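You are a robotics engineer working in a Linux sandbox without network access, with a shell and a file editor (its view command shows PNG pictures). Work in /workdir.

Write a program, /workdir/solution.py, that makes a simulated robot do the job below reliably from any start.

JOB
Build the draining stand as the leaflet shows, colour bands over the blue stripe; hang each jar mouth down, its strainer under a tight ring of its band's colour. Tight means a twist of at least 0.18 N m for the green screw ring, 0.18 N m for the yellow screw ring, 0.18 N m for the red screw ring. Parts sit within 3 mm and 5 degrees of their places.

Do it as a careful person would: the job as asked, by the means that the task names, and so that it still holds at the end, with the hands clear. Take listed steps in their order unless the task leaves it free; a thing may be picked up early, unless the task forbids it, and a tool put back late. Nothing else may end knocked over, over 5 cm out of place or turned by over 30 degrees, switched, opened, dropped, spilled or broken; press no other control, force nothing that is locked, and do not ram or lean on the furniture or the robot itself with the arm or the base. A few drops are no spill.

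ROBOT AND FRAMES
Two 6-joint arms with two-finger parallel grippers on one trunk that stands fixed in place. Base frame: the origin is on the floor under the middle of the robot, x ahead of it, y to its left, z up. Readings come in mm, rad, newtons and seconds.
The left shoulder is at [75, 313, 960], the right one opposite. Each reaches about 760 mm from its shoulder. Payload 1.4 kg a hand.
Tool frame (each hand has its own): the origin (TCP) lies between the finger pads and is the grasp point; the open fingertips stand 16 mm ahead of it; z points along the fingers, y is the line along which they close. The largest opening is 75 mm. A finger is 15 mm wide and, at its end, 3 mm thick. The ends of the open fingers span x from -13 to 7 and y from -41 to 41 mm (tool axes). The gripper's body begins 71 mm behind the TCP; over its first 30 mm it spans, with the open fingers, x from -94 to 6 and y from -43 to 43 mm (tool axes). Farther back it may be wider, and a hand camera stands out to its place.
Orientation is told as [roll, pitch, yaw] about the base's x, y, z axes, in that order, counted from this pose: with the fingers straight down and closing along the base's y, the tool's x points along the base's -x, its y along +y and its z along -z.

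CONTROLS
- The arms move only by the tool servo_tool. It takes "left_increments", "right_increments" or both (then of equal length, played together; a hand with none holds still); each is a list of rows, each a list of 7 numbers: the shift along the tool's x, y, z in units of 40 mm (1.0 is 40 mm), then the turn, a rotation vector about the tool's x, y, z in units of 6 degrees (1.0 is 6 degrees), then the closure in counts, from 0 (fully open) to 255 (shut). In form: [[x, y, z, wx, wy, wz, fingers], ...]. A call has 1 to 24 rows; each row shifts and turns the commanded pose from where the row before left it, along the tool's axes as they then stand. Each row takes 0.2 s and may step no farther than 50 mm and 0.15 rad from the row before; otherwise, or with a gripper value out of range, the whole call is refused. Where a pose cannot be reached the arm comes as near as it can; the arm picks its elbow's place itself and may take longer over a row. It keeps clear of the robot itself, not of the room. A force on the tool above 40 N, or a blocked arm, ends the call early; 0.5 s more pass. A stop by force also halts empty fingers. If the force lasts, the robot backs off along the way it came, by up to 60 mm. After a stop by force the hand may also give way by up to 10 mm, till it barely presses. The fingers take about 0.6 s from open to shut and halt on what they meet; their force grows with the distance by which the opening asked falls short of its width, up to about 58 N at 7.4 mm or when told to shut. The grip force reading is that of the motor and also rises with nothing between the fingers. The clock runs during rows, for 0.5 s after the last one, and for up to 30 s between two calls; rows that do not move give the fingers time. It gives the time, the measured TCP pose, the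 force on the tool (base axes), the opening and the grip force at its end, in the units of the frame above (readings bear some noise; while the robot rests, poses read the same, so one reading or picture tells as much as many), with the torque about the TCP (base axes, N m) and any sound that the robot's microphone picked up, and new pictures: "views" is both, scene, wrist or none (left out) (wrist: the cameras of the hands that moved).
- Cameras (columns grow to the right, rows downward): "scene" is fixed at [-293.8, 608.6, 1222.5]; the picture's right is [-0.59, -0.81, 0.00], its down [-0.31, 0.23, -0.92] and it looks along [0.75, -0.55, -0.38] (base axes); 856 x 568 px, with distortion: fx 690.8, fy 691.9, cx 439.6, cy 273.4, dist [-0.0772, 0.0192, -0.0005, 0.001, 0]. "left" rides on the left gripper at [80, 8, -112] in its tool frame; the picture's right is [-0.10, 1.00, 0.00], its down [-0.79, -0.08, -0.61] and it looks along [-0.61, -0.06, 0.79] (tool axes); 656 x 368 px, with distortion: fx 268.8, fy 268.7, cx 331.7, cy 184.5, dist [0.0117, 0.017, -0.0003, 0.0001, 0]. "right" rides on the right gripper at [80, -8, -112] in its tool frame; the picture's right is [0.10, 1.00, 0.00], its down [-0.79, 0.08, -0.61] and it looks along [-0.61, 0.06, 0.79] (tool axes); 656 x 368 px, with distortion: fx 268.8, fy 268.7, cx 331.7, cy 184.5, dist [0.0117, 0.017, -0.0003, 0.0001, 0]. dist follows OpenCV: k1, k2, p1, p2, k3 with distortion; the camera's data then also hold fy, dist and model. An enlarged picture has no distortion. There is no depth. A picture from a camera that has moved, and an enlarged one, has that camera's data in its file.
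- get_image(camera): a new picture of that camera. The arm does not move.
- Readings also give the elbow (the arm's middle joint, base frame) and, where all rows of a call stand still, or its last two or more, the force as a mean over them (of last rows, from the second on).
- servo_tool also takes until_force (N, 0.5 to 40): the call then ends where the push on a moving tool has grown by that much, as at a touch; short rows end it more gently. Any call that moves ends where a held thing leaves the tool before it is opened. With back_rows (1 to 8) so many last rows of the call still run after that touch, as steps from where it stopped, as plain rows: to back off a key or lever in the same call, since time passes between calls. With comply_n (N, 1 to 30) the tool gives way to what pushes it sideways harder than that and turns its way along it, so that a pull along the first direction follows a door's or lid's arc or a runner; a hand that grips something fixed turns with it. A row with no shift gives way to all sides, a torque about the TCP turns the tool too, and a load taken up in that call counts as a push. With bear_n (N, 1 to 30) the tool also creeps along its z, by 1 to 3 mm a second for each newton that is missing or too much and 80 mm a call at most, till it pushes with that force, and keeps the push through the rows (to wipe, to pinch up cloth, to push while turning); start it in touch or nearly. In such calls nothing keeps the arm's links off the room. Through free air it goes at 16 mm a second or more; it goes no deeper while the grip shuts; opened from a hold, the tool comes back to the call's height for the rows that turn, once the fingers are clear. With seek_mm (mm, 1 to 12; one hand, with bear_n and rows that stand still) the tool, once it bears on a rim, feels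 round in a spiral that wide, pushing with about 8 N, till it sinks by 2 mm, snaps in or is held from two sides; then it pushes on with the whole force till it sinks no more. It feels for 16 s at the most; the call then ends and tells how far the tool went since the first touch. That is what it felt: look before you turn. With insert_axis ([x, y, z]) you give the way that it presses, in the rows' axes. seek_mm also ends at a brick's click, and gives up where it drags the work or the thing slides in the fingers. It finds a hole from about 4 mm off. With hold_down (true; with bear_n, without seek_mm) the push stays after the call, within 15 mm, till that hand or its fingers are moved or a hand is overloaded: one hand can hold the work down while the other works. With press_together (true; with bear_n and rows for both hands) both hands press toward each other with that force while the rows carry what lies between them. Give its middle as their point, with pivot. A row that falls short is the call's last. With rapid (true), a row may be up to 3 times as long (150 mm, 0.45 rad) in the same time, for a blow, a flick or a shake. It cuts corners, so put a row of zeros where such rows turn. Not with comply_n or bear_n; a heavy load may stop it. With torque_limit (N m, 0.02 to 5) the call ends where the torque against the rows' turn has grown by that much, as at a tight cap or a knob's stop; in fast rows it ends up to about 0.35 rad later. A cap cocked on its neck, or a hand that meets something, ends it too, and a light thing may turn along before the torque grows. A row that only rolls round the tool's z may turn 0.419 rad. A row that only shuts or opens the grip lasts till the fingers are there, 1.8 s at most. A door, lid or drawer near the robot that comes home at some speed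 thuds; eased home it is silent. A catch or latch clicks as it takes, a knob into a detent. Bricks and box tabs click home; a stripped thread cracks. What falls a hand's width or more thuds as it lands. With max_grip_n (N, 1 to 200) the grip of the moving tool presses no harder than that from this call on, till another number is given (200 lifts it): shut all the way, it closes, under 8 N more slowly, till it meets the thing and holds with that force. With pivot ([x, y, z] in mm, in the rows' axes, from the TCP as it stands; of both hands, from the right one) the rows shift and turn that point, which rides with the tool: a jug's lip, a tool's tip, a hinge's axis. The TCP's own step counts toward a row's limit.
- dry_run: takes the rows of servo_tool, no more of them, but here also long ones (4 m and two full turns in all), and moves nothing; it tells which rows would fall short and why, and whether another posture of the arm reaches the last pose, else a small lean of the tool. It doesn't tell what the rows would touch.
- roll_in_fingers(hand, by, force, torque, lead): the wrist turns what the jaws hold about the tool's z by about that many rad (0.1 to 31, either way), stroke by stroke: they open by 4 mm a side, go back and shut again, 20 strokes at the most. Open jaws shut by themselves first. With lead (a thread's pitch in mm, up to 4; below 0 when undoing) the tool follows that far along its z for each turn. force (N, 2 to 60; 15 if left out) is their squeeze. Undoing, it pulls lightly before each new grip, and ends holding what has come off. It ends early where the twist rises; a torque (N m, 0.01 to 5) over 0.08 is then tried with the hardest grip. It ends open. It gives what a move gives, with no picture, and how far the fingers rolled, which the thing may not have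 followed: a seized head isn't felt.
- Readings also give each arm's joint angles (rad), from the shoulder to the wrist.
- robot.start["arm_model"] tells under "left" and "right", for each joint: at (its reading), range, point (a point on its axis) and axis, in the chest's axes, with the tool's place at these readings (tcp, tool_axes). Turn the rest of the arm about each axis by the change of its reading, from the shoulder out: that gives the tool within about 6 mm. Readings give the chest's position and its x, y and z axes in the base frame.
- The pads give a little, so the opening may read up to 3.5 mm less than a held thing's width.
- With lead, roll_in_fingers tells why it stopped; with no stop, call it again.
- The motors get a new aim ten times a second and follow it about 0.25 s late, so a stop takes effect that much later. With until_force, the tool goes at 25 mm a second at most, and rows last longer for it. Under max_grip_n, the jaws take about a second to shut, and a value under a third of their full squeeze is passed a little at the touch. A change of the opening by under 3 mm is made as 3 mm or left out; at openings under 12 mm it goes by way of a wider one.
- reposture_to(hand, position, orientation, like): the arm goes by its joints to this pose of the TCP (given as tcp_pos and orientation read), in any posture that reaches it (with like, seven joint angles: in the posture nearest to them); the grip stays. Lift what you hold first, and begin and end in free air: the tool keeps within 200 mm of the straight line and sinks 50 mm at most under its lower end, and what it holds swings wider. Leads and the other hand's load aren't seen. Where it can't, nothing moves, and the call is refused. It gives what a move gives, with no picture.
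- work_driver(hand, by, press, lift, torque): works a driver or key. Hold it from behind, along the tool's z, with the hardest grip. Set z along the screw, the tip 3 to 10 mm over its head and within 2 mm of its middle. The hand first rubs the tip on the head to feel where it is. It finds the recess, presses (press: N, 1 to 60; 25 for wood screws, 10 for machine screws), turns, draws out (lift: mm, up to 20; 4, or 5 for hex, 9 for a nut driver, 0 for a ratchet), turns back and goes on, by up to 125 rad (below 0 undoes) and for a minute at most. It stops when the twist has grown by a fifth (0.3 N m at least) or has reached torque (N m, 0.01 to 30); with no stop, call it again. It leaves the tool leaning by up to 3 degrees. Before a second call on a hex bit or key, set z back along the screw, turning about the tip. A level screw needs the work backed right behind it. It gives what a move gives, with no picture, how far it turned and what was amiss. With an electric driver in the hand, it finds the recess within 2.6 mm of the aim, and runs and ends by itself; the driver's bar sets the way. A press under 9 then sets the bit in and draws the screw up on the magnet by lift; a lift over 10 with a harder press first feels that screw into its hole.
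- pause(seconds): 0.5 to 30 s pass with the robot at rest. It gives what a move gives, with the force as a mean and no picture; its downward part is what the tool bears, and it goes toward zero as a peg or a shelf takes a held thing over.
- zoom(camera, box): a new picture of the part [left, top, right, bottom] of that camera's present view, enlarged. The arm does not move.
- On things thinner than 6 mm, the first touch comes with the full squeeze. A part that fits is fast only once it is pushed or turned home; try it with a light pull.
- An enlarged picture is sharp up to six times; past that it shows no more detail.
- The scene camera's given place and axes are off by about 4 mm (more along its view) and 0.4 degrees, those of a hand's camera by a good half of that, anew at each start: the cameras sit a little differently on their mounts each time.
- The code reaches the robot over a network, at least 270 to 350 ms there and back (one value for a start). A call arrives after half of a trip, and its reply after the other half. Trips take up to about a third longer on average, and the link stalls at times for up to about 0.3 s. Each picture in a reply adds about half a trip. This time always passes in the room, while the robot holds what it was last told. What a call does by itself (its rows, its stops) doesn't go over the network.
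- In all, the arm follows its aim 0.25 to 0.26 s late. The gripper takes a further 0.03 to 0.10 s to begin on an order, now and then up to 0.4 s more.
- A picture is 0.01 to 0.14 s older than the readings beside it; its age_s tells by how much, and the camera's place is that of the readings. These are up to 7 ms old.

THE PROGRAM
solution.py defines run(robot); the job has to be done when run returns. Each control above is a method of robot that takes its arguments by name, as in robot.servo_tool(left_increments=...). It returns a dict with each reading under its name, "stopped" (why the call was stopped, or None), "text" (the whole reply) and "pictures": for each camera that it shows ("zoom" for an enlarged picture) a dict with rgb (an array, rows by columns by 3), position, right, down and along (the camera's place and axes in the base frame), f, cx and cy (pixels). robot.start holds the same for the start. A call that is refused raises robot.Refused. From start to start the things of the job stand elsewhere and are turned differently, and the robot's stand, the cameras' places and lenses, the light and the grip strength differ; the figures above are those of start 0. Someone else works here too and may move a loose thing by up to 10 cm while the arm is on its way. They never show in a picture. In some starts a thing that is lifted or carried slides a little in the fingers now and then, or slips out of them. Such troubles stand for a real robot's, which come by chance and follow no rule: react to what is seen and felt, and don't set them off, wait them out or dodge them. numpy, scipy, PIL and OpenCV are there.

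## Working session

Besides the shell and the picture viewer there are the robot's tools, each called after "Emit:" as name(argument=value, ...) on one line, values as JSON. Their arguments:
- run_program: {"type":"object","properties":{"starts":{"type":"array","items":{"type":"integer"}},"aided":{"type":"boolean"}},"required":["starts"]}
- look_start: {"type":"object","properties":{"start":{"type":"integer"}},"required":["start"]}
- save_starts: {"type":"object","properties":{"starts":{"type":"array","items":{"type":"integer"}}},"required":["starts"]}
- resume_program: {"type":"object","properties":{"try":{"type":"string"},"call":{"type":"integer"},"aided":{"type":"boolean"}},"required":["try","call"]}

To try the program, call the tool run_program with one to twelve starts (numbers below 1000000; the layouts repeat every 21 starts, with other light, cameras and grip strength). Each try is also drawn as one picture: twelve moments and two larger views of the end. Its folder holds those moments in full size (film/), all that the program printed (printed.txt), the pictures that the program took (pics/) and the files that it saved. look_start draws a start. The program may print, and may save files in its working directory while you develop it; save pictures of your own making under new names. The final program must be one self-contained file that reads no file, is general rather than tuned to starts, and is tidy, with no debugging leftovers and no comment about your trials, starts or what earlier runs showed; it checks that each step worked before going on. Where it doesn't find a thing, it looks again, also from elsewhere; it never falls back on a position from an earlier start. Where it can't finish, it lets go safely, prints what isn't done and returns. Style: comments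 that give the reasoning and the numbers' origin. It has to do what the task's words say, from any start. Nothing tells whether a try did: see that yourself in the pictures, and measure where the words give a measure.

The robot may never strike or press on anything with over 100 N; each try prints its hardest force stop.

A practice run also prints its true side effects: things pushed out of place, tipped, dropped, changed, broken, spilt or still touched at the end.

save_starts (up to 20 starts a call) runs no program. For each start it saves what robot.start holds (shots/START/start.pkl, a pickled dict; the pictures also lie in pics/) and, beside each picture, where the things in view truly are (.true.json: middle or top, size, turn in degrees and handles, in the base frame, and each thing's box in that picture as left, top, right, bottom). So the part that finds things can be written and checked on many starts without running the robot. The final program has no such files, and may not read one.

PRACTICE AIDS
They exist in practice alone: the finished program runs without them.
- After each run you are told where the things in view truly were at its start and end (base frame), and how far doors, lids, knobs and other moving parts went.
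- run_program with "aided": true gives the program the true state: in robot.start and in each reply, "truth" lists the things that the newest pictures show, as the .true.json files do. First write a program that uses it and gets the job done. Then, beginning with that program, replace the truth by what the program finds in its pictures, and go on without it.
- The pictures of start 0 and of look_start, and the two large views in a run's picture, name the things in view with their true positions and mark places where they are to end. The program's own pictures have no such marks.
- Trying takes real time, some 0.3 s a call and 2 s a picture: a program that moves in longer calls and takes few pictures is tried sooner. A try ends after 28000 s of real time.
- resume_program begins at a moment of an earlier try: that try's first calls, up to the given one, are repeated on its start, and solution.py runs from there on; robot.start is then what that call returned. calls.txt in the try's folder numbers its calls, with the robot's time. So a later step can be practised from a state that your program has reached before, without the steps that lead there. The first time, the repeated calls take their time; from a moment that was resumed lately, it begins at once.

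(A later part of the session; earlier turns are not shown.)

```bash
cd /workdir/dev/src; cat 90_handling.py 92_searching.py
```

```text
# ----------------------------------------------------------------------------------------------------------------
# Handling things: looking, picking up, setting down and handing over.
# ----------------------------------------------------------------------------------------------------------------

# Postures, in degrees, from which both cameras see the table from many sides while every joint takes very different
# angles, as the calibration needs. On the way between them the hands stay 130 mm above the table.
SURVEY = {
    "left": [(45, 10, 95, 70, 25, 75), (15, 10, 95, 65, -10, -20), (20, -15, 135, 30, 40, 65), (-40, -5, 130, 60, -50, 90),
             (-10, -10, 125, 50, -15, -45), (-25, 0, 115, 40, -5, -5), (-15, 30, 75, 75, 0, -60), (-15, 30, 60, 75, 25, 100)],
    "right": [(50, 5, 120, 10, 5, 35), (50, 30, 60, 75, 20, 20), (45, 25, 85, 70, 30, 85), (35, 20, 90, 65, -10, -105),
              (55, 0, 125, 55, 50, -75), (-15, 20, 105, 65, -40, 75), (-20, 10, 95, 70, -35, -45), (-20, 5, 110, 55, -15, -50)],
}
IN_HAND = np.r_[1.5, 0.4, 1.0, np.array([0.7, 2.0, 1.0]) * DEG]  # how sure a gripped part's pose is, in the tool's axes
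TIPS = np.array([2.0, 0, 10])  # about where the pads touch a part
SLID = IN_HAND * [3, 2, 4, 1, 3, 1]  # how far it may have slid between the pads
SLIPS = ([pose(TIPS) @ turn(1, angle * DEG) @ pose(-TIPS) for angle in np.r_[-90:-10:15, 15:100:15]]  # and farther still:
         + [pose((x, 0, z)) for x in (-12, 0, 12) for z in (0, 10, 20)])  # swivelled about the pads, or slid out
STILL_THERE = 0.39  # the agreement that a thing gets at the least where it is expected; a faint jar gets a little less
SHOVED, ASKEW = spread(4, 0.7, 0.1, 1.5), spread(3, 3, 3, 3)  # how far off a thing that lies level may be, and any other
MOVED = 12.0  # a thing that is farther off than this needs a new plan
AWKWARD = 2.5  # a grip's cost from which a detour is worth thinking of
MARGINS = np.array([(12, 12, -10), (-12, -12, -10), (12, -12, 30), (-12, 12, 30)])  # of an enlarged picture round a fit
TRIES = 1.3 * np.array([0 * X, 0 * X, X, -X, Y, -Y])  # where a part that doesn't go in is tried next
SEATED = 4.5  # heights are known no better than this while the arm bears on something
FITTED = spread(1.5, 1.5, 1.5, 1.5)  # how sure the pose of a part is that has been let go in its seat,
SETTLED = spread(1.5, 0.2, 0.15, 1.5)  # and that has then been seen to sit there
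NUDGED = spread(1.0, 0.05, 0.02, 0.5)  # how much a thing may have been pushed since it was last seen


class Lost(Mishap):
    """A thing may not be where it is thought to be."""

    def __init__(self, thing, text=None):
        super().__init__(text or f"the {thing.kind} isn't where it was")
        self.thing = thing


class Stuck(Lost):
    """The held part doesn't go into a thing, so either of them may not be as it is thought to be."""


class Misjudged(Lost):
    """What is believed of a thing makes no sense, so it is to be found afresh."""


class Missing(Mishap):
    """A part that can't be found anywhere; trying again wouldn't help."""


class Goal:
    """Where a part is to go. place() tells its pose there, from where the hosts are now thought to be. It comes
    straight down from rise mm above; its last depth mm are a close fit, and mouth() tells points on that fit's rim.
    Once it is less than drop mm short of its place, it goes the rest of the way by itself."""

    def __init__(self, place, hosts=(), mouth=None, depth=0.0, rise=RISE, drop=0.0):
        self.place, self.hosts, self.mouth, self.depth, self.rise = place, list(hosts), mouth, depth, rise
        self.drop = max(drop, depth / 2, SEATED)
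        self.base = (self.hosts[0].base or self.hosts[0]) if self.hosts else None

    def beside(self, thing):
        return not thing.holder and norm((thing.pose - self.place())[:3, 3]) < 22


def displacement(thing, T):
    """How far T is from the thing's pose: in mm, with a turn counted at the thing's rim."""
    change = difference(thing.pose, T)
    turned = angle_between(thing.pose[:3, 2], T[:3, 2]) if thing.shape.round else norm(change[3:])
    return max(norm(change[:3]), turned * thing.shape.radius)


class Handler(Body):
    def __init__(self, robot):
        super().__init__(robot)
        self.random = np.random.default_rng(0)
        self.estimate = self.table = None
        self.holes = {}  # for each band's colour, the place of its hole along the bar

    @property
    def things(self):
        return self.estimate.things

    def besides(self, *left_out):
        return [thing for thing in self.things if thing not in left_out]

    def survey(self):
        """Looks the table over with both hands' cameras, and returns the views."""
        shots = [(self.robot.start["pictures"], self.stances())]
        for postures in zip(*SURVEY.values()):
            self.follow({arm: [np.array(posture) * DEG] for arm, posture in zip(self.arms.values(), postures)})
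            self.play({arm: [arm.aim] for arm in self.arms.values()}, views="wrist")
            shots.append((self.reply["pictures"], self.stances()))
        for hand, arm in self.arms.items():
            arm.white = white_of([pictures[hand] for pictures, _ in shots])
        return [View(pictures[hand], hand, stances) for pictures, stances in shots for hand in HANDS]

    def reach(self, arm, angles):
        """Goes to a posture if there is a free path to it. Returns whether it did."""
        # An empty hand keeps high where it can. A part is carried no higher than need be, as it may slip out.
        for unknown in ([UNKNOWN], [], [])[bool(arm.held):]:
            corners = plan_path(arm, angles, self.things + unknown, self.other(arm), self.random)
            if corners is not None:
                self.follow({arm: corners[1:]})
                return True
        return False

    def park(self, arm):
        return np.abs(arm.angles - PARKED[arm.hand]).max() < 3 * DEG or self.reach(arm, PARKED[arm.hand])

    def travel(self, arm, angles):
        """Goes to a posture where the arm is to work. The other one first gets out of the way; if the two are crossed,
        this one has to make room for that."""
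        other = self.other(arm)
        if not other.held and not self.park(other) and self.park(arm):
            self.park(other)
        if not self.reach(arm, angles):
            raise Mishap(f"the {arm.hand} arm finds no free path")

    def relocate(self, thing, T, holder, uncertainty):
        """Notes that a thing, with all that is fitted to it, is now at T; with a holder, T is in its tool's frame."""
        change = T @ inverse(thing.place())
        for part in self.things:
            if part.base is thing:
                part.pose, part.holder = change @ part.place(), holder
                self.estimate.add(part, FITTED)
        thing.pose, thing.holder = T, holder
        self.estimate.add(thing, uncertainty)

    def recognise(self, thing, views):
        """Makes sure that the views show the thing about where it is thought to be, and follows it if it isn't quite
        there. Returns how far off it was."""
        others = self.besides(thing)

        def fit(T, wide, share, bonus, by_colour=False):
            trial = Thing(thing.kind, T, thing.colour, thing.holder)
            if by_colour:
                refine(trial, views, others, 3 * wide, colour_rounds(thing.shape))
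            sweep(trial, views, others, share * wide)
            return agreement(refine(trial, views, others, wide / 2, [(1.5, False)] * 2)) + bonus, trial

        def unproven(trial):
            """One view tells little about distance and lean, so it takes two to believe in a large change or a lean."""
            trial.base, trial.seat = thing.base, thing.seat
            odd = displacement(thing, trial.pose) > MOVED or level and laid_flat(trial, others) is None
            return odd and not thing.holder and len(sightings(views, [trial], others)) < 2

        level = not thing.holder and laid_flat(thing, self.things) is not None
        wide = SLID if thing.holder else SHOVED if level else ASKEW
        fits = [fit(thing.pose, wide, share, 0.1 - 0.03 * share) for share in (0.3, 0.6, 1)]
        best = max(merit for merit, _ in fits)
        if not thing.holder and best < 0.7:
            fits += fit_guess(thing.kind, thing.colour, thing.pose, views, others)
            if thing.base and level:  # it may have been lifted in its seat
                fits.append(fit(thing.pose, ASKEW, 1, -0.05))
            elif thing.kind == "jar" and level and abs(thing.pose[2, 2]) > 0.9:  # its faint neck may be at the other end
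                fits += fit_guess(thing.kind, thing.colour, thing.pose @ turn(0, np.pi), views, others)
        elif best < 0.55:
            fits += [fit(slip @ thing.pose, wide, share, -0.05, by_colour)
                     for slip in SLIPS for share, by_colour in ((1, False), (0.3, True))]
        merit, trial = max(fits, key=lambda fit: fit[0] - 0.15 * unproven(fit[1]))
        self.trace("recognise", thing, trial, merit, views)
        if not thing.holder and (merit < STILL_THERE - 0.03 * ("jar" in thing.kind) or unproven(trial)):
            raise Lost(thing)
        off = displacement(thing, trial.pose)
        if off > 1.2:
            uncertainty = IN_HAND if thing.holder else uncertainty_of(trial, others)
            self.relocate(thing, trial.pose, thing.holder, uncertainty)
        return off

    def measure(self, arms, things, around):
        """Fits the things, and the arms' wobble, to pictures that are enlarged round the given points."""
        views = self.look(arms, around)
        for thing in things:
            self.estimate.loosen(thing, IN_HAND / 3 if thing.holder else NUDGED)
        seen = [Fix(sighting, self.things, spread(1.5, 1.5, 1, 1)) for sighting in sightings(views, things, self.things)]
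        self.estimate.adjust(views, [seen] * 3)
        for hand, stance in views[0].stances.items():
            self.arms[hand].wobble = stance.wobble
        self.trace("measure", things, seen, views)

    def watch(self, arm, marks, tools):
        """Brings the other arm's camera to where it sees the marks while this arm goes through these tool poses.
        Returns the arms whose cameras are then of use."""
        other = self.other(arm)
        busy = [arm.balls(arm.angles_for(T), arm.width) for T in tools]
        sight = unit(marks.mean(0) - (tools[-1] @ arm.lens)[:3, 3])
        for distances in [] if other.held else [(170, 450)] + [(300, 700)] * 4:
            angles = vantage(other, marks, self.things, busy, self.random, distances, sight)
            if angles is not None:
                self.fingers(other, WIDEST)
                if self.reach(other, angles):
                    return [arm, other]
        return [arm]

    def press(self, arm, sideways):
        """Bears straight down on the held part with 4 N, while a side force of so many N circles round three times.
        That lets it slide in where friction holds it on a chamfer."""
        k = np.arange(18)
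        side = sideways * np.minimum(np.minimum(k, k[::-1]) / 3, 1)
        forces = np.c_[side * np.cos(k * np.pi / 3), side * np.sin(k * np.pi / 3), np.full(len(k), -4)]
        self.move({arm: arm.angles + lead_for(arm.angles, forces, arm.held.pose[:3, 3])})

    def sink(self, arm, T, depth):
        """Lowers the tool to T, or till it is stopped. Over the last depth mm the fit steers the part, and the arm
        doesn't. Returns how far above T it ended."""
        heights, wiggles = [], [1, 2] if depth else []
        while True:
            change = difference(arm.tool(), T)
            heights.append(-change[2])
            steps = 2 if heights[-1] < depth + 3 else 3  # in free air, too, a sticking joint may swallow two steps
            if heights[-1] < 0.5:
                return heights[-1]
            if len(heights) > steps and heights[-1 - steps] - heights[-1] < 1.5:
                if heights[-1] < SEATED or heights[-1] > depth + 3 or not wiggles:
                    return heights[-1]
                self.press(arm, wiggles.pop(0))
                if -difference(arm.tool(), T)[2] < heights[-1] - 2:
                    heights = []
            else:
                change *= 0.6 * (heights[-1] > depth - 1)
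                change[2] = -4
                self.nudge(arm, change, 4.1)

    def trace(self, *what):
        pass

    def close_on(self, arm, thing, width):
        """Shuts the fingers and makes sure that they hold something of the right width."""
        self.fingers(arm, 0)
        arm.held_width = width
        if not arm.holding():
            raise Lost(thing)
        arm.held, thing.base = thing, None
        self.relocate(thing, inverse(arm.tool()) @ thing.place(), arm, IN_HAND)

    def pick(self, arm, thing, grips):
        """Picks a thing up by the best of the grips."""
        grips = usable(arm, grips, thing.pose, self.besides(thing))
        if not len(grips):
            raise Mishap(f"the {arm.hand} hand can't get at the {thing.kind}")
        grip = grips.best()
        aimed = thing.pose @ grip.poses
        self.trace("pick", arm.hand, thing.kind, grip.widths, grip.costs, np.degrees(np.arccos(-aimed[2, 2])))
        self.fingers(arm, grip.openings)
        self.travel(arm, arm.angles_for(shifted(aimed, RISE * UP)))
        corners = carry(thing.pose, thing.shape.corners)
        eyes = [arm] if laid_flat(thing, self.things) is not None else self.watch(arm, corners, [arm.tool(), aimed])
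        if self.recognise(thing, self.look(eyes)) > MOVED:
            raise Mishap(f"the {thing.kind} has moved")
        self.measure(eyes, [thing], carry(thing.pose, thing.shape.corners))
        tool = nearest(twins(thing.kind, thing.pose, 2) @ grip.poses, aimed)
        self.glide(arm, shifted(tool, 0.7 * RISE * UP), 3)
        self.glide(arm, shifted(tool, 5 * UP), 1.5)
        self.glide(arm, tool, 0.8, (0, 0, 12))
        self.close_on(arm, thing, grip.widths)
        self.nudge(arm, RISE * UP, 8)
        self.check_hold(arm, self.look([arm]))

    def check_hold(self, arm, views):
        """Makes sure that the hand still holds its thing much as it did, and sees just how."""
        if not arm.holding():
            raise Lost(arm.held)
        if self.recognise(arm.held, views) > 15:
            raise Mishap(f"the {arm.held.kind} has slid in the fingers")

    def let_go(self, arm, T, uncertainty):
        """Opens the fingers by 5 mm a side, once the arm no longer pushes, and goes straight up."""
        self.relax(arm)
        self.relocate(arm.held, T, None, uncertainty)
        arm.held = None
        self.fingers(arm, arm.held_width + 10)
        self.nudge(arm, 12 * UP, 6)
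        self.nudge(arm, (RISE - 12) * UP)

    def hand_over(self, giver, grips, roll=0.0):
        """Has the other hand take hold of the giver's thing by one of the grips. The giver still holds it, too."""
        thing, taker = giver.held, self.other(giver)
< truncated lines 279-296 >
...s go of a thing that the other hand has taken over."""
        for arm in self.arms.values():
            self.relax(arm)
        giver.held = None
        self.fingers(giver, giver.held_width + 14)
        self.nudge(giver, -RISE * giver.tool()[:3, 2], 8)

    def staging(self, thing, takes, wanted):
        """The best way to put a thing down so that it can then be taken by a wanted grip: (cost, arm, grips, pose)."""
        others, best = self.besides(thing), (np.inf, None, None, None)
        pairs = [(giver, taker, free_spots(self.table, others, taker, giver, thing.shape.radius))
                 for giver in takes for taker in wanted if len(takes[giver]) and len(wanted[taker])]
        for rank in range(4):
            for (giver, taker, spots), rest in itertools.product(pairs, thing.shape.rests):
                if rank < len(spots) and rest.risk < best[0]:
                    for spin in np.arange(0, rest.period + 1e-6, 45 * DEG)[:8]:
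                        T = pose(spots[rank]) @ turn(2, spin) @ rest.pose
                        grips = usable(giver, takes[giver], T, others)
                        cost = rest.risk + grips.cost()
                        if cost < best[0]:
                            option = (cost + usable(taker, wanted[taker], T, others).cost(), giver, grips, T)
                            best = min(best, option, key=lambda way: way[0])
            if best[0] < AWKWARD:
                break
        return best

    def draw_in(self, thing):
        """Drags a thing nearer that no grip reaches. On its side the hand can lie flatter, and so reach 45 mm farther;
        the shut fingers' tips press on the thing's top with 4 N, and hold better there than it does on the table."""
        arm = min(self.arms.values(), key=lambda arm: norm(thing.pose[:3, 3] - FOOT[arm.hand]))
        outward = (thing.pose[:3, 3] - FOOT[arm.hand]) * [1, 1, 0]
        pull = -unit(outward) * np.clip(norm(outward) - 650, 30, 90)
        side, tilt = grid((-90, 90), np.arange(40, 66, 2))
        axes = turn(2, np.arctan2(outward[1], outward[0])) @ turn(1, np.pi - tilt * DEG) @ turn(2, side * DEG)

        def tools():
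            return pose([*thing.pose[:2, 3], carry(thing.pose, thing.shape.corners)[:, 2].max()]) @ axes @ pose((-2, 0, -16))

        ease = np.inf
        for offset in (0 * UP, pull, RISE * UP, pull + RISE * UP):
            angles = arm.angles_for(shifted(tools(), offset))
            room = gaps(arm, np.nan_to_num(angles), 0, self.besides(thing)).min(-1)
            ease = np.minimum(ease, np.minimum(leeway(angles) / DEG, room - 2))
        best = ease.argmax()
        if ease[best] < 0 or norm(outward) < 600:
            raise Misjudged(thing, f"the {thing.kind} is out of reach")
        self.fingers(arm, 2)
        self.travel(arm, arm.angles_for(shifted(tools()[best], RISE * UP)))
        if self.recognise(thing, self.look([arm])) > MOVED:
            raise Mishap(f"the {thing.kind} has moved")
        self.glide(arm, shifted(tools()[best], 15 * UP), 2)
        self.glide(arm, shifted(tools()[best], 2 * UP), 2)
        aims = self.line_to(arm, pull - 2 * UP, 5)
        aims = np.vstack([[arm.aim] * 5, aims])
        self.move({arm: aims + lead_for(aims, np.minimum(np.arange(1, len(aims) + 1), 4)[:, None] * -UP)})
        self.relax(arm)
        self.nudge(arm, RISE * UP)
        self.relocate(thing, shifted(thing.pose, pull), None, LEVEL)
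        self.recognise(thing, self.look([arm]))

    def stow(self, arm):
        """Frees a hand by putting what it holds down on the bare table."""
        thing = arm.held
        T = self.staging(thing, {arm: grip_in_use(arm)}, {arm: GRIPS[thing.kind]})[3]
        if T is None:
            self.hand_over(arm, GRIPS[thing.kind])
            self.withdraw(arm)
            raise Mishap(f"the {thing.kind} can't be put down from that grip")
        self.put(thing, Goal(lambda: T))

    def free_hands(self, but=None):
        for arm in self.arms.values():
            if arm.held not in (None, but):
                self.stow(arm)

    def fetch(self, thing, goal):
        """Gets a part into a hand by a grip that suits its goal: at once if that can be done well, else by putting it
        down elsewhere first, else by passing it to the other hand. Returns the tool's pose at the goal."""
        others, arms, wanted = self.besides(thing), self.arms.values(), {}
        self.free_hands(but=thing)
        for _ in range(6):
            if thing.holder:
                takes = {thing.holder: grip_in_use(thing.holder)}
                grips = usable(thing.holder, takes[thing.holder], goal.place(), others, goal.rise)
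                if len(grips):
                    return goal.place() @ grips.best().poses
            wanted = wanted or {arm: usable(arm, GRIPS[thing.kind], goal.place(), others, goal.rise) for arm in arms}
            cost = np.inf
            if not thing.holder:
                cost, arm = min(((usable(arm, wanted[arm], thing.pose, others).cost(), arm) for arm in arms),
                                key=lambda way: way[0])
                if cost < AWKWARD:
                    self.pick(arm, thing, wanted[arm])
                    continue
                takes = {arm: usable(arm, GRIPS[thing.kind], thing.pose, others) for arm in arms}
            detour, giver, grips, T = self.staging(thing, takes, wanted)
            self.trace("ways", cost, detour)
            if cost < detour + 0.5:
                self.pick(arm, thing, wanted[arm])
            elif giver:
                if not thing.holder:
                    self.pick(giver, thing, grips)
                self.put(thing, Goal(lambda: T))
            else:
                giver = min(takes, key=lambda arm: takes[arm].cost())
                if not len(takes[giver]):
                    self.draw_in(thing)
                    continue
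                if not thing.holder:
                    self.pick(giver, thing, takes[giver])
                self.hand_over(giver, wanted[self.other(giver)])
                self.withdraw(giver)
        raise Mishap(f"there is no way to take the {thing.kind} to its place")

    def put(self, thing, goal):
        """Takes a part to its goal and lets go of it there."""
        aimed = self.fetch(thing, goal)
        arm = thing.holder

        def tool():
            return nearest(twins(thing.kind, goal.place(), 2) @ inverse(thing.pose), aimed)

        self.travel(arm, arm.angles_for(shifted(aimed, goal.rise * UP)))
        eyes = self.watch(arm, goal.mouth(), [arm.tool(), aimed]) if goal.hosts else [arm]
        views = self.look(eyes)
        self.check_hold(arm, views)
        for host in goal.hosts:
            if self.recognise(host, views) > MOVED:
                raise Mishap(f"the {host.kind} has moved")
        for offset in TRIES:
            for height, within in ((goal.depth + 14, 1.5), (goal.depth + 4, 0.8)):
                marks = goal.mouth() if goal.hosts else carry(thing.place(), thing.shape.corners)
                self.measure(eyes, [thing] + goal.hosts, np.vstack([marks + d for d in MARGINS]))
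                self.trace("off", (difference(arm.tool(), tool()) * [1, 1, 1, 57, 57, 57]).round(1))
                self.glide(arm, shifted(tool(), height * UP + offset), within, thing.pose[:3, 3], 0.3)
            short = self.sink(arm, shifted(tool(), offset), goal.depth)
            self.trace("short", short)
            if short < goal.drop or not goal.hosts:
                break
            self.relax(arm)
            self.nudge(arm, 10 * UP)
        else:
            raise Stuck(goal.hosts[0], f"the {thing.kind} doesn't go in")
        self.let_go(arm, goal.place(), FITTED if goal.hosts else spread(3, 0.15, 0.05, 3))
        thing.base, thing.seat = goal.base, None
        if short > goal.drop + 3:
            raise Misjudged(thing, f"the {thing.kind} has touched down too soon")
        views = self.look(eyes)
        if self.recognise(thing, views) > 3 and thing.base:  # it may have taken its base along
            self.recognise(thing.base, views)
            self.recognise(thing, views)
        self.measure(eyes, [thing] + goal.hosts, np.vstack([carry(thing.pose, thing.shape.corners) + d for d in MARGINS]))
        self.trace("placed", (difference(thing.pose, goal.place()) * [1, 1, 1, 57, 57, 57]).round(1))


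def nearest(poses, T):
    change = difference(T, poses)
    return poses[(norm(change[:, :3]) + 100 * norm(change[:, 3:])).argmin()]


# ----------------------------------------------------------------------------------------------------------------
# Getting over mishaps, and looking for what has been moved, dropped or not yet seen.
# ----------------------------------------------------------------------------------------------------------------

NEARBY = 170.0  # a thing may be moved by 100 mm, and one that falls bounces about as far
DISTRICTS = np.c_[tuple(grid((380, 640), (-520, -260, 0, 260, 520), (TABLE,)))]  # with NEARBY, they cover all in reach
HINT = 0.18  # the agreement from which a doubtful find is worth a closer look


class Searcher(Handler):
    def views_of(self, marks, distances, enlarged=False):
        """Two views of the marks from different sides; by free hands, as far as there are any."""
        arms = sorted(self.arms.values(), key=lambda arm: (bool(arm.held), norm(marks.mean(0) - FOOT[arm.hand])))
        views, sight = [], None
        for arm in arms + arms[:1] * 2 + arms[1:]:
            other = self.other(arm)
            busy = [other.balls(other.angles, other.width, True)]
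            angles = vantage(arm, marks, self.things, busy, self.random, distances, sight)
            if angles is not None and len(views) < 2:
                if not arm.held:
                    self.fingers(arm, WIDEST)
                if self.reach(arm, angles) or self.park(other) and self.reach(arm, angles):
                    views += self.look([arm], marks if enlarged else None)
                    sight = unit(marks.mean(0) - (arm.tool() @ arm.lens)[:3, 3])
        return views

    def seek(self, kind, colour, views, area, known):
        """Takes a closer look at whatever in the views, besides the known things, might be the one that is wanted.
        Returns it, or None."""
        for hint, guess in find(kind, colour, views, self.table, known, area, 3):
            if hint > HINT:
                corners = carry(guess.pose, guess.shape.corners)
                close = self.views_of(np.vstack([corners + 1.5 * d for d in MARGINS]), (170, 330), True)
                spot = guess.pose[:2, 3] + np.array([[-25], [25]])
                fits = find(kind, colour, close, self.table, known, spot) if close else []
                self.trace("seek", kind, hint, guess.pose[:3, 3], [(m, t.pose[:3, 3]) for m, t in fits], views + close)
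                if fits and convincing(*fits[0]):
                    return self.orient(fits[0][1], views + close)
        return None

    def orient(self, thing, views):
        if thing.kind == "dish":
            face_stripe(thing, views)
        elif thing.kind == "bar":
            self.holes = read_bands(thing, views)
        return thing

    def hunt(self, kind, colour, places, known):
        """Looks for a thing round each of the places in turn. Returns it, or None."""
        for place in places:
            views = self.views_of(circle(0.6 * NEARBY, TABLE, 8)[:, :3] + place * [1, 1, 0], (280, 460))
            thing = views and self.seek(kind, colour, views, place[:2] + np.array([[-NEARBY], [NEARBY]]), known)
            if thing:
                return thing
        return None

    def find_again(self, thing):
        """Looks for a thing, first round its last place, which the arms keep clear of meanwhile. If it stays lost it
        is forgotten, with all that was fitted to it."""
        whole, last = [thing] + [part for part in self.things if part.base is thing], thing.pose[:3, 3]
        places = [last, *DISTRICTS[np.argsort(norm(DISTRICTS - last))[:4]]]
        found = self.hunt(thing.kind, thing.colour, places, self.besides(*whole))
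        if found:
            thing.base, uncertainty = None, uncertainty_of(found, self.besides(*whole))
            self.relocate(thing, found.pose, None, uncertainty)
        elif thing.kind != "dish":  # it can't have gone far, and is only hard to see with the stand on it
            for part in whole:
                self.estimate.remove(part)

    def retreat(self, arm):
        """Draws a hand out of a tight place: upward or back along its fingers, whichever is freer."""
        def room(way):
            angles = arm.angles_for(pose(tool[:3, 3] + np.outer((0, 0.25, 0.6, 1), way), tool[:3, :3]))
            return np.where(leeway(angles) > -3 * DEG, gaps(arm, np.nan_to_num(angles), arm.width, self.things, True).min(-1), -99)

        tool = arm.tool()
        way = max((RISE * UP, -RISE * tool[:3, 2]), key=lambda way: room(way).sum())
        if room(way)[0] < ROOM and room(way).min() > -99:
            self.nudge(arm, way, 8)

    def make_safe(self):
        """Stops pushing, sorts out which hand still holds what and draws both back. Returns what has slipped out."""
        self.note(self.robot.pause(seconds=1))
        arms, dropped = self.arms.values(), []
        for thing in {arm.held for arm in arms} - {None}:
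            holders = [arm for arm in arms if arm.held is thing and arm.holding()]
            if not holders:
                self.relocate(thing, pose([*thing.place()[:2, 3], TABLE], thing.place()[:3, :3]), None, LOOSE)
                dropped.append(thing)
            elif thing.holder not in holders:
                self.relocate(thing, inverse(holders[0].tool()) @ thing.place(), holders[0], IN_HAND)
        for arm in arms:
            self.relax(arm)
            if arm.held and arm.held.holder is not arm:
                arm.held = None
        for arm in sorted(arms, key=lambda arm: bool(arm.held)):
            if not arm.held and arm.closure == 255:
                self.fingers(arm, arm.width + 14)
            self.retreat(arm)
        return dropped

    def recover(self, mishap):
        for thing in self.make_safe():
            self.find_again(thing)
        if isinstance(mishap, Stuck):
            self.free_hands()
        thing = mishap.thing if isinstance(mishap, Lost) else None
        if thing in self.things and not thing.holder and (isinstance(mishap, Misjudged) or not self.still_there(thing)):
            if thing.base and not self.still_there(thing.base):  # it may have gone along with what it is fitted to
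                self.find_again(thing.base)
                if thing not in self.things or self.still_there(thing):
                    return
            self.find_again(thing)

    def still_there(self, thing):
        try:
            self.recognise(thing, self.views_of(carry(thing.pose, thing.shape.corners), (170, 330)))
        except Lost:
            return False
        return True
```

```bash
cd /workdir/dev/src; sed -n 275,300p 90_handling.py; cat 30_shapes.py
```

```text
    def hand_over(self, giver, grips, roll=0.0):
        """Has the other hand take hold of the giver's thing by one of the grips. The giver still holds it, too."""
        thing, taker = giver.held, self.other(giver)
        plan = plan_handover(giver, taker, grips, self.things, self.random, roll)
        if plan is None:
            raise Mishap(f"there is no way to pass the {thing.kind} on")
        posture, grip = plan
        self.trace("handover", posture / DEG, grip.costs, grip.poses[:3, 2], grip.poses[:3, 3])
        self.travel(giver, posture)
        aimed = thing.place() @ grip.poses
        self.fingers(taker, grip.openings)
        self.travel(taker, taker.angles_for(aimed @ pose(-RISE * UP)))
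        self.check_hold(giver, self.look([giver, taker]))
        for back, within in ((35, 2), (0, 0.8)):
            self.measure([giver, taker], [thing], carry(thing.place(), thing.shape.corners))
            tool = nearest(twins(thing.kind, thing.place(), 2) @ grip.poses, aimed)
            self.glide(taker, tool @ pose(-back * UP), within)
        self.close_on(taker, thing, grip.widths)

    def withdraw(self, giver):
        """Lets go of a thing that the other hand has taken over."""
        for arm in self.arms.values():
            self.relax(arm)
        giver.held = None
        self.fingers(giver, giver.held_width + 14)

# ----------------------------------------------------------------------------------------------------------------
# Shapes. One model of each part serves to find it, to tell what it hides and to keep clear of it. The outer sizes
# are the parts' own; the finer ones (chamfers, slots, necks) were measured in enlarged pictures.
# ----------------------------------------------------------------------------------------------------------------

TABLE = 735.0  # height of the table top; the calibration puts the arms' feet where this holds
BOARD = 10.0  # thickness of the two blue boards
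SOCKET_X, SOCKET_TOP, SOCKET_FLOOR, DISH_FLOOR = 124.0, 23.0, 4.5, 3.0
LEG_HALF, LEG_SHOULDER = 40.5, 26.5  # from the leg's middle to its ends, and to the shoulder that bears the bar
BAR_HALF = 4.0
BAR_HEIGHT = SOCKET_FLOOR + LEG_HALF + LEG_SHOULDER + BAR_HALF  # of its middle, in the finished stand
HOLES, BANDS = (-74.0, 0.0, 74.0), ("green", "yellow", "red")  # the holes' places along the bar; the bands' colours
JAR_HALF, JAR_RADIUS, JAR_SHOULDER, NECK_RADIUS = 51.0, 28.0, 33.0, 19.0
STRAINER_HALF, FLANGE = 6.5, 2.0
RING_HALF, RING_LIP = 8.0, 3.0
MESH_TOP = JAR_HALF + FLANGE  # heights over a jar's middle: of its strainer's top, and of its tight ring's middle
RING_HOME = MESH_TOP + RING_LIP - RING_HALF


class Convex:
    """A convex body, less the convex holes that are cut through it."""

    def __init__(self, corners, holes=()):
        self.corners = np.asarray(corners, float)
        planes = np.unique(ConvexHull(self.corners).equations.round(6), axis=0)
        self.normals, self.offsets, self.holes = planes[:, :3].T, planes[:, 3], holes

    def distance(self, points):
        """Below zero inside; outside it is never more than the true distance."""
        d = (points @ self.normals + self.offsets).max(-1)
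        for hole in self.holes:
            d = np.maximum(d, -hole.distance(points))
        return d

    def span(self, eye, rays):
        """Where the lines eye + t * rays enter and leave the body."""
        slope = rays @ self.normals
        t = -(eye @ self.normals + self.offsets) / np.where(np.abs(slope) < 1e-9, 1e-9, slope)
        return np.where(slope < -1e-9, t, -1e9).max(-1), np.where(slope >= -1e-9, t, 1e9).min(-1)

    def hides(self, eye, points, skin):
        """Whether more than skin mm of the body lie between the eye and each point."""
        length = norm(points - eye)
        rays = (points - eye) / length[:, None]
        enter, leave = self.span(eye, rays)
        enter, leave = np.maximum(enter, 0), np.minimum(leave, length)
        depth = leave - enter
        for hole in self.holes:
            a, b = hole.span(eye, rays)
            depth -= np.maximum(np.minimum(b, leave) - np.maximum(a, enter), 0)
        return depth > skin


def box(a, b, z0, z1, x=0.0, y=0.0, holes=()):
    return Convex(list(itertools.product((x - a, x + a), (y - b, y + b), (z0, z1))), holes)


def drum(radius, z0, z1, x=0.0, holes=()):
    return Convex(np.vstack([circle(radius, z, 20, x)[:, :3] for z in (z0, z1)]), holes)


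def line(a, b, step=5.0, margin=1.5):
    """Points along an edge, each followed by the edge's direction."""
    a, b = np.array(a, float), np.array(b, float)
    length = norm(b - a)
    count = max(1, round((length - 2 * margin) / step))
    along = margin + (np.arange(count) + 0.5) / count * (length - 2 * margin)
    return np.c_[a + along[:, None] * unit(b - a), np.tile(unit(b - a), (count, 1))]


def rectangle(a, b, z, x=0.0, y=0.0, **spacing):
    corners = [(x - a, y - b, z), (x + a, y - b, z), (x + a, y + b, z), (x - a, y + b, z)]
    return np.vstack([line(p, q, **spacing) for p, q in zip(corners, corners[1:] + corners[:1])])


def uprights(a, b, z0, z1, x=0.0, **spacing):
    return np.vstack([line((x + i * a, j * b, z0), (x + i * a, j * b, z1), **spacing) for i in (-1, 1) for j in (-1, 1)])


def circle(radius, z, count=32, x=0.0):
    a = np.arange(count) * 2 * np.pi / count
    return np.c_[x + radius * np.cos(a), radius * np.sin(a), z + 0 * a, -np.sin(a), np.cos(a), 0 * a]


class Rest:
    """One way to lie: turned by so many quarter turns about x or y, with the origin at this height. level is the
    height at which its cross-section is easiest to see, and it looks the same again after a spin of period.
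    risk is the cost of putting a part down that way."""

    def __init__(self, about, quarters, height, level, period, risk=np.inf):
        self.pose = shifted(turn(about, quarters * np.pi / 2), height * UP)
        self.level, self.period, self.risk = level, period * DEG, risk


class Shape:
    """bodies: its solid. edges: its sharp edges. sides: (radius, z0, z1) of its round walls, whose outline depends
    on where the eye is. rests: the ways in which it can lie on a level top, the usual one first. coloured, opaque:
    how many of the bodies, if not all, show its colour, and hide its own far edges."""

    def __init__(self, bodies, edges=(), sides=(), rests=(), coloured=None, opaque=None):
        self.bodies, self.sides, self.rests = bodies, sides, rests
        self.coloured, self.opaque = bodies[:coloured], bodies[:opaque]
        self.edges = np.vstack([np.zeros((0, 6)), *edges])
        self.corners = np.vstack([body.corners for body in bodies])
        self.radius = norm(self.corners).max()
        self.round = bool(sides)

    def distance(self, points):
        return np.min([body.distance(points) for body in self.bodies], axis=0)

    def hides(self, eye, points, skin=0.8):
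        return np.any([body.hides(eye, points, skin) for body in self.bodies], axis=0)

    def filling(self):
        """Points some 12 mm apart that stand for the solid when it is carried."""
        low, high = self.corners.min(0), self.corners.max(0)
        points = np.c_[tuple(grid(*[np.linspace(a, b, 2 + int((b - a) / 14)) for a, b in zip(low, high)]))]
        return np.vstack([self.corners[::2], points[np.abs(self.distance(points) + 1) < 3]])

    def outline(self, eye):
        edges = [self.edges]
        for radius, z0, z1 in self.sides:
            if norm(eye[:2]) > 1.1 * radius:
                for a in np.arctan2(eye[1], eye[0]) + np.array([-1, 1]) * np.arccos(radius / norm(eye[:2])):
                    x, y = radius * np.cos(a), radius * np.sin(a)
                    edges.append(line((x, y, z0), (x, y, z1), step=max(2.0, (z1 - z0) / 14), margin=0.5))
        return np.vstack(edges)


ENDS = (-SOCKET_X, SOCKET_X)
LEAFLET = np.array([(x, y, z) for x in (-210, 210) for y, z in ((-96, 6), (51.5, 263.5), (-40, 6))])
# A jar is clear, with walls 2.5 mm thick. Its inner edges show best, and its colour only within them.
JAR_INSIDE, JAR_NECK = drum(25.8, -48.5, 30.5), drum(NECK_RADIUS, 30, JAR_HALF)
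JAR_BODY = drum(JAR_RADIUS, -JAR_HALF, JAR_SHOULDER)
JAR_RIMS = [circle(r, z) for r, z in ((JAR_RADIUS, -JAR_HALF), (25.4, -48), (25.4, 30), (JAR_RADIUS, JAR_SHOULDER))]
JAR_WALLS = [(JAR_RADIUS, -JAR_HALF, JAR_SHOULDER), (25.4, -48, 30)]
RING_RIMS = [(14.8, RING_HALF), (22.2, RING_HALF), (23.2, -RING_HALF)]
STANDING, LYING = Rest(0, 0, JAR_HALF, 45, 0, 0), Rest(0, 1, JAR_RADIUS, JAR_RADIUS, 360, 1)
SHAPES = {
    "trunk": Shape(  # the robot's own platform, mast and shoulders, with the 12 mm that it keeps from them by itself
        [box(242, 452, 700, 877, -65), drum(102, 0, 2000, -122)]
        + [Convex(drum(70, 860, 1002).corners + foot * [1, 1, 0]) for foot in FOOT.values()]),
    "board": Shape(
        [box(135, 150, BOARD - 1.5, BOARD), box(135, 150, 0, BOARD)], [rectangle(135, 150, BOARD, step=10, margin=5)],
        rests=[Rest(0, 0, 0, 9.5, 180)], coloured=1),
    "leaflet": Shape(  # an A3 card that leans back by 30 degrees on a prop
        [Convex(LEAFLET), Convex([(x, y, z) for x in (-208, 208) for y, z in ((-80, 0), (96, 0), (56, 255))])],
        [line(*LEAFLET[list(ends)], step=12) for ends in ((0, 3), (0, 1), (3, 4), (1, 4))],
        rests=[Rest(2, -1.5, 0, 6.5, 90)], coloured=1),  # it faces the robot
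    "holder": Shape([box(11, 30.5, -LEG_HALF, 12 - LEG_HALF)]),  # these two are told in the frame of the part on them
    "trestles": Shape([box(4, 37, -20, -BAR_HALF, x) for x in (-106, 106)]),
    "unknown": Shape([box(500, 900, 0, 80, 630)]),  # where things may stand that haven't been seen
    "cloth": Shape([box(105, 52, 0, 55)], rests=[Rest(0, 0, 0, 15, 180)]),
    "dish": Shape(
        [box(141, 54, 0, 13.7, holes=[box(136.7, 49.7, DISH_FLOOR, 99)])]
        + [box(10.3, 30.3, 0, SOCKET_TOP, x, holes=[box(6.4, 26.4, DISH_FLOOR, 99, x)]) for x in ENDS],
        [rectangle(a, b, z, step=7, margin=10) for a, b, z in ((141, 54, 13.7), (136.7, 49.7, 13.7), (141, 54, 0))]
        + [rectangle(a, b, SOCKET_TOP, x, step=3, margin=2) for x in ENDS for a, b in ((10.3, 30.3), (6.4, 26.4))],
        rests=[Rest(0, 0, 0, 2.5, 180)]),
    "leg": Shape(
        [box(5, 25, -LEG_HALF, LEG_SHOULDER), box(5, 14, LEG_SHOULDER, 37.5), box(3.5, 12, 37.5, LEG_HALF)],
        [uprights(5, 25, -LEG_HALF, LEG_SHOULDER, step=4), uprights(5, 14, LEG_SHOULDER, 37.5, step=3, margin=1),
         rectangle(3.5, 12, LEG_HALF, step=3), rectangle(5, 25, -LEG_HALF, step=3)]
        + [rectangle(5, 5.5, LEG_SHOULDER, y=y, step=3) for y in (-19.5, 19.5)],
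        rests=[Rest(0, 0, LEG_HALF, 45, 180, 1.5), Rest(1, 1, 5, 9, 360, 0), Rest(0, 1, 25, 30, 360)]),
    "bar": Shape(
        [box(138, 37, -BAR_HALF, BAR_HALF, holes=[drum(24.6, -99, 99, x) for x in HOLES]
             + [box(5.7, 14.8, -99, 99, x) for x in ENDS])],
        [rectangle(138, 37, z, step=7) for z in (-BAR_HALF, BAR_HALF)]
        + [circle(24.5, BAR_HALF, 28, x) for x in HOLES]
        + [rectangle(5.7, 14.8, BAR_HALF, x, step=3) for x in ENDS],
        rests=[Rest(0, 0, 20, 23, 180), Rest(0, 0, BAR_HALF, 7, 180, 0)]),  # it comes on trestles, 16 mm high
    "ring": Shape(
        [drum(23, -RING_HALF, 5.5, holes=[drum(19.5, -9, 5)]), drum(21.8, 5, RING_HALF, holes=[drum(14.7, 4, 9)])],
        [circle(r, z) for r, z in RING_RIMS + [(19.7, -RING_HALF)]],
        [(23.2, -RING_HALF, 5)], [Rest(0, 0, RING_HALF, 14, 0, 0), Rest(0, 2, RING_HALF, 2, 0), Rest(0, 1, 23, 38, 360)]),
    "strainer": Shape(
        [drum(19, STRAINER_HALF - FLANGE, STRAINER_HALF), drum(15.9, -5.2, STRAINER_HALF - FLANGE),
         drum(14.5, -STRAINER_HALF, 0)],
        [circle(19.3, STRAINER_HALF), circle(19.3, STRAINER_HALF - FLANGE), circle(14, STRAINER_HALF),
         circle(14.7, -STRAINER_HALF)], [(15.9, -5, 4)],
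        [Rest(0, 0, STRAINER_HALF, 12, 0, 0), Rest(0, 2, STRAINER_HALF, 1.5, 0)],
        coloured=1),  # the plug mirrors whatever it stands on
    "jar": Shape(
        [JAR_INSIDE, JAR_NECK, JAR_BODY],
        JAR_RIMS + [circle(NECK_RADIUS, JAR_HALF), circle(17.1, JAR_HALF), circle(17, 30, 20)],
        JAR_WALLS + [(NECK_RADIUS, JAR_SHOULDER + 2, JAR_HALF)],
        [STANDING, LYING, Rest(0, 2, JAR_HALF, 57, 0)], coloured=2, opaque=0),
    "capped jar": Shape(
        [drum(23, RING_HOME - 8, RING_HOME + 5.5), drum(21.8, RING_HOME + 5, RING_HOME + 8), JAR_INSIDE, JAR_NECK, JAR_BODY],
        JAR_RIMS + [circle(r, RING_HOME + z) for r, z in RING_RIMS],
        JAR_WALLS + [(23.2, RING_HOME - 8, RING_HOME + 5)],
        [STANDING, LYING, Rest(0, 2, RING_HOME + RING_HALF, 57, 0)], coloured=4, opaque=2),
}

# The hand, in the tool's frame. A finger is a plate with a straight front edge (x = 7) and a back edge that flares
# toward the root; it thickens from 3 mm at the tip. Each row holds z, the back edge's x and the thickness.
FINGER = np.array([(17, -2, 3), (10, -8, 3.2), (2, -14, 3.6), (-8, -23, 6), (-18, -33, 9), (-30, -47, 13),
                   (-39, -68, 16), (-46, -97, 19), (-60, -97, 20)])
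WIDEST = 75.0


def finger_balls():
    balls = []
    for z, back, thick in FINGER[:-1]:
        r = thick / 2
        for x in np.linspace(back + r, 7 - r, 2 + int((7 - back - 2 * r) / max(2.2 * r, 6))):
            balls.append((x, r, z - r * (z > 16), r + 0.3))
    return np.array(balls)


FINGER_BALLS = finger_balls()
HAND_BALLS = np.array(
    [(x, y, -68, 15) for x in (-82, -57, -32, -7) for y in (-32, 0, 32)]  # the plate that the fingers run on
    + [(-88, 0, -92, 17), (-44, 0, -98, 33), (-44, 0, -132, 33), (-44, 0, -166, 36)]  # the motors behind it
    + [(x, 0, -120, 8) for x in (-5, 12, 29, 46, 63)] + [(89, -5, -120, 18), (89, 5, -120, 18)])  # stick and camera
LINK_BALLS = (np.array([(0, 0, z, 45) for z in (-5, 60, 130, 200, 264)]),
              np.array([(-60, 0, z, 38) for z in (50, 105, 160, 215)]),
              np.array([(0, 0, 0, 40), (-35, 0, 25, 38), (-55, 0, 64, 36), (-82, 0, 64, 36)]))


def hand_balls(tools, widths):
    """Centres and radii of balls that fill the hand, for tool poses with their openings."""
    balls = np.vstack([FINGER_BALLS, FINGER_BALLS * [1, -1, 1, 1], HAND_BALLS])
    sides = np.repeat([0.5, -0.5, 0], [len(FINGER_BALLS), len(FINGER_BALLS), len(HAND_BALLS)])
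    apart = np.asarray(widths)[..., None] * tools[..., :3, 1]
    return carry(tools, balls[:, :3]) + sides[:, None] * apart[..., None, :], balls[:, 3]


def hand_shape(width, spare):
    """What of the hand its own camera can see, grown by spare mm."""
    bodies = [box(55 + spare, 62 + spare, -110, -50 + spare, -45)]
    for side, rows in itertools.product((-1, 1), (FINGER[:6], FINGER[5:])):
        bodies.append(Convex([(x, side * (width / 2 + y), z + spare * (z > 16)) for z, back, thick in rows
                              for x in (back - spare, 7 + spare) for y in (-spare / 3, thick + spare)]))
    return Shape(bodies)
```

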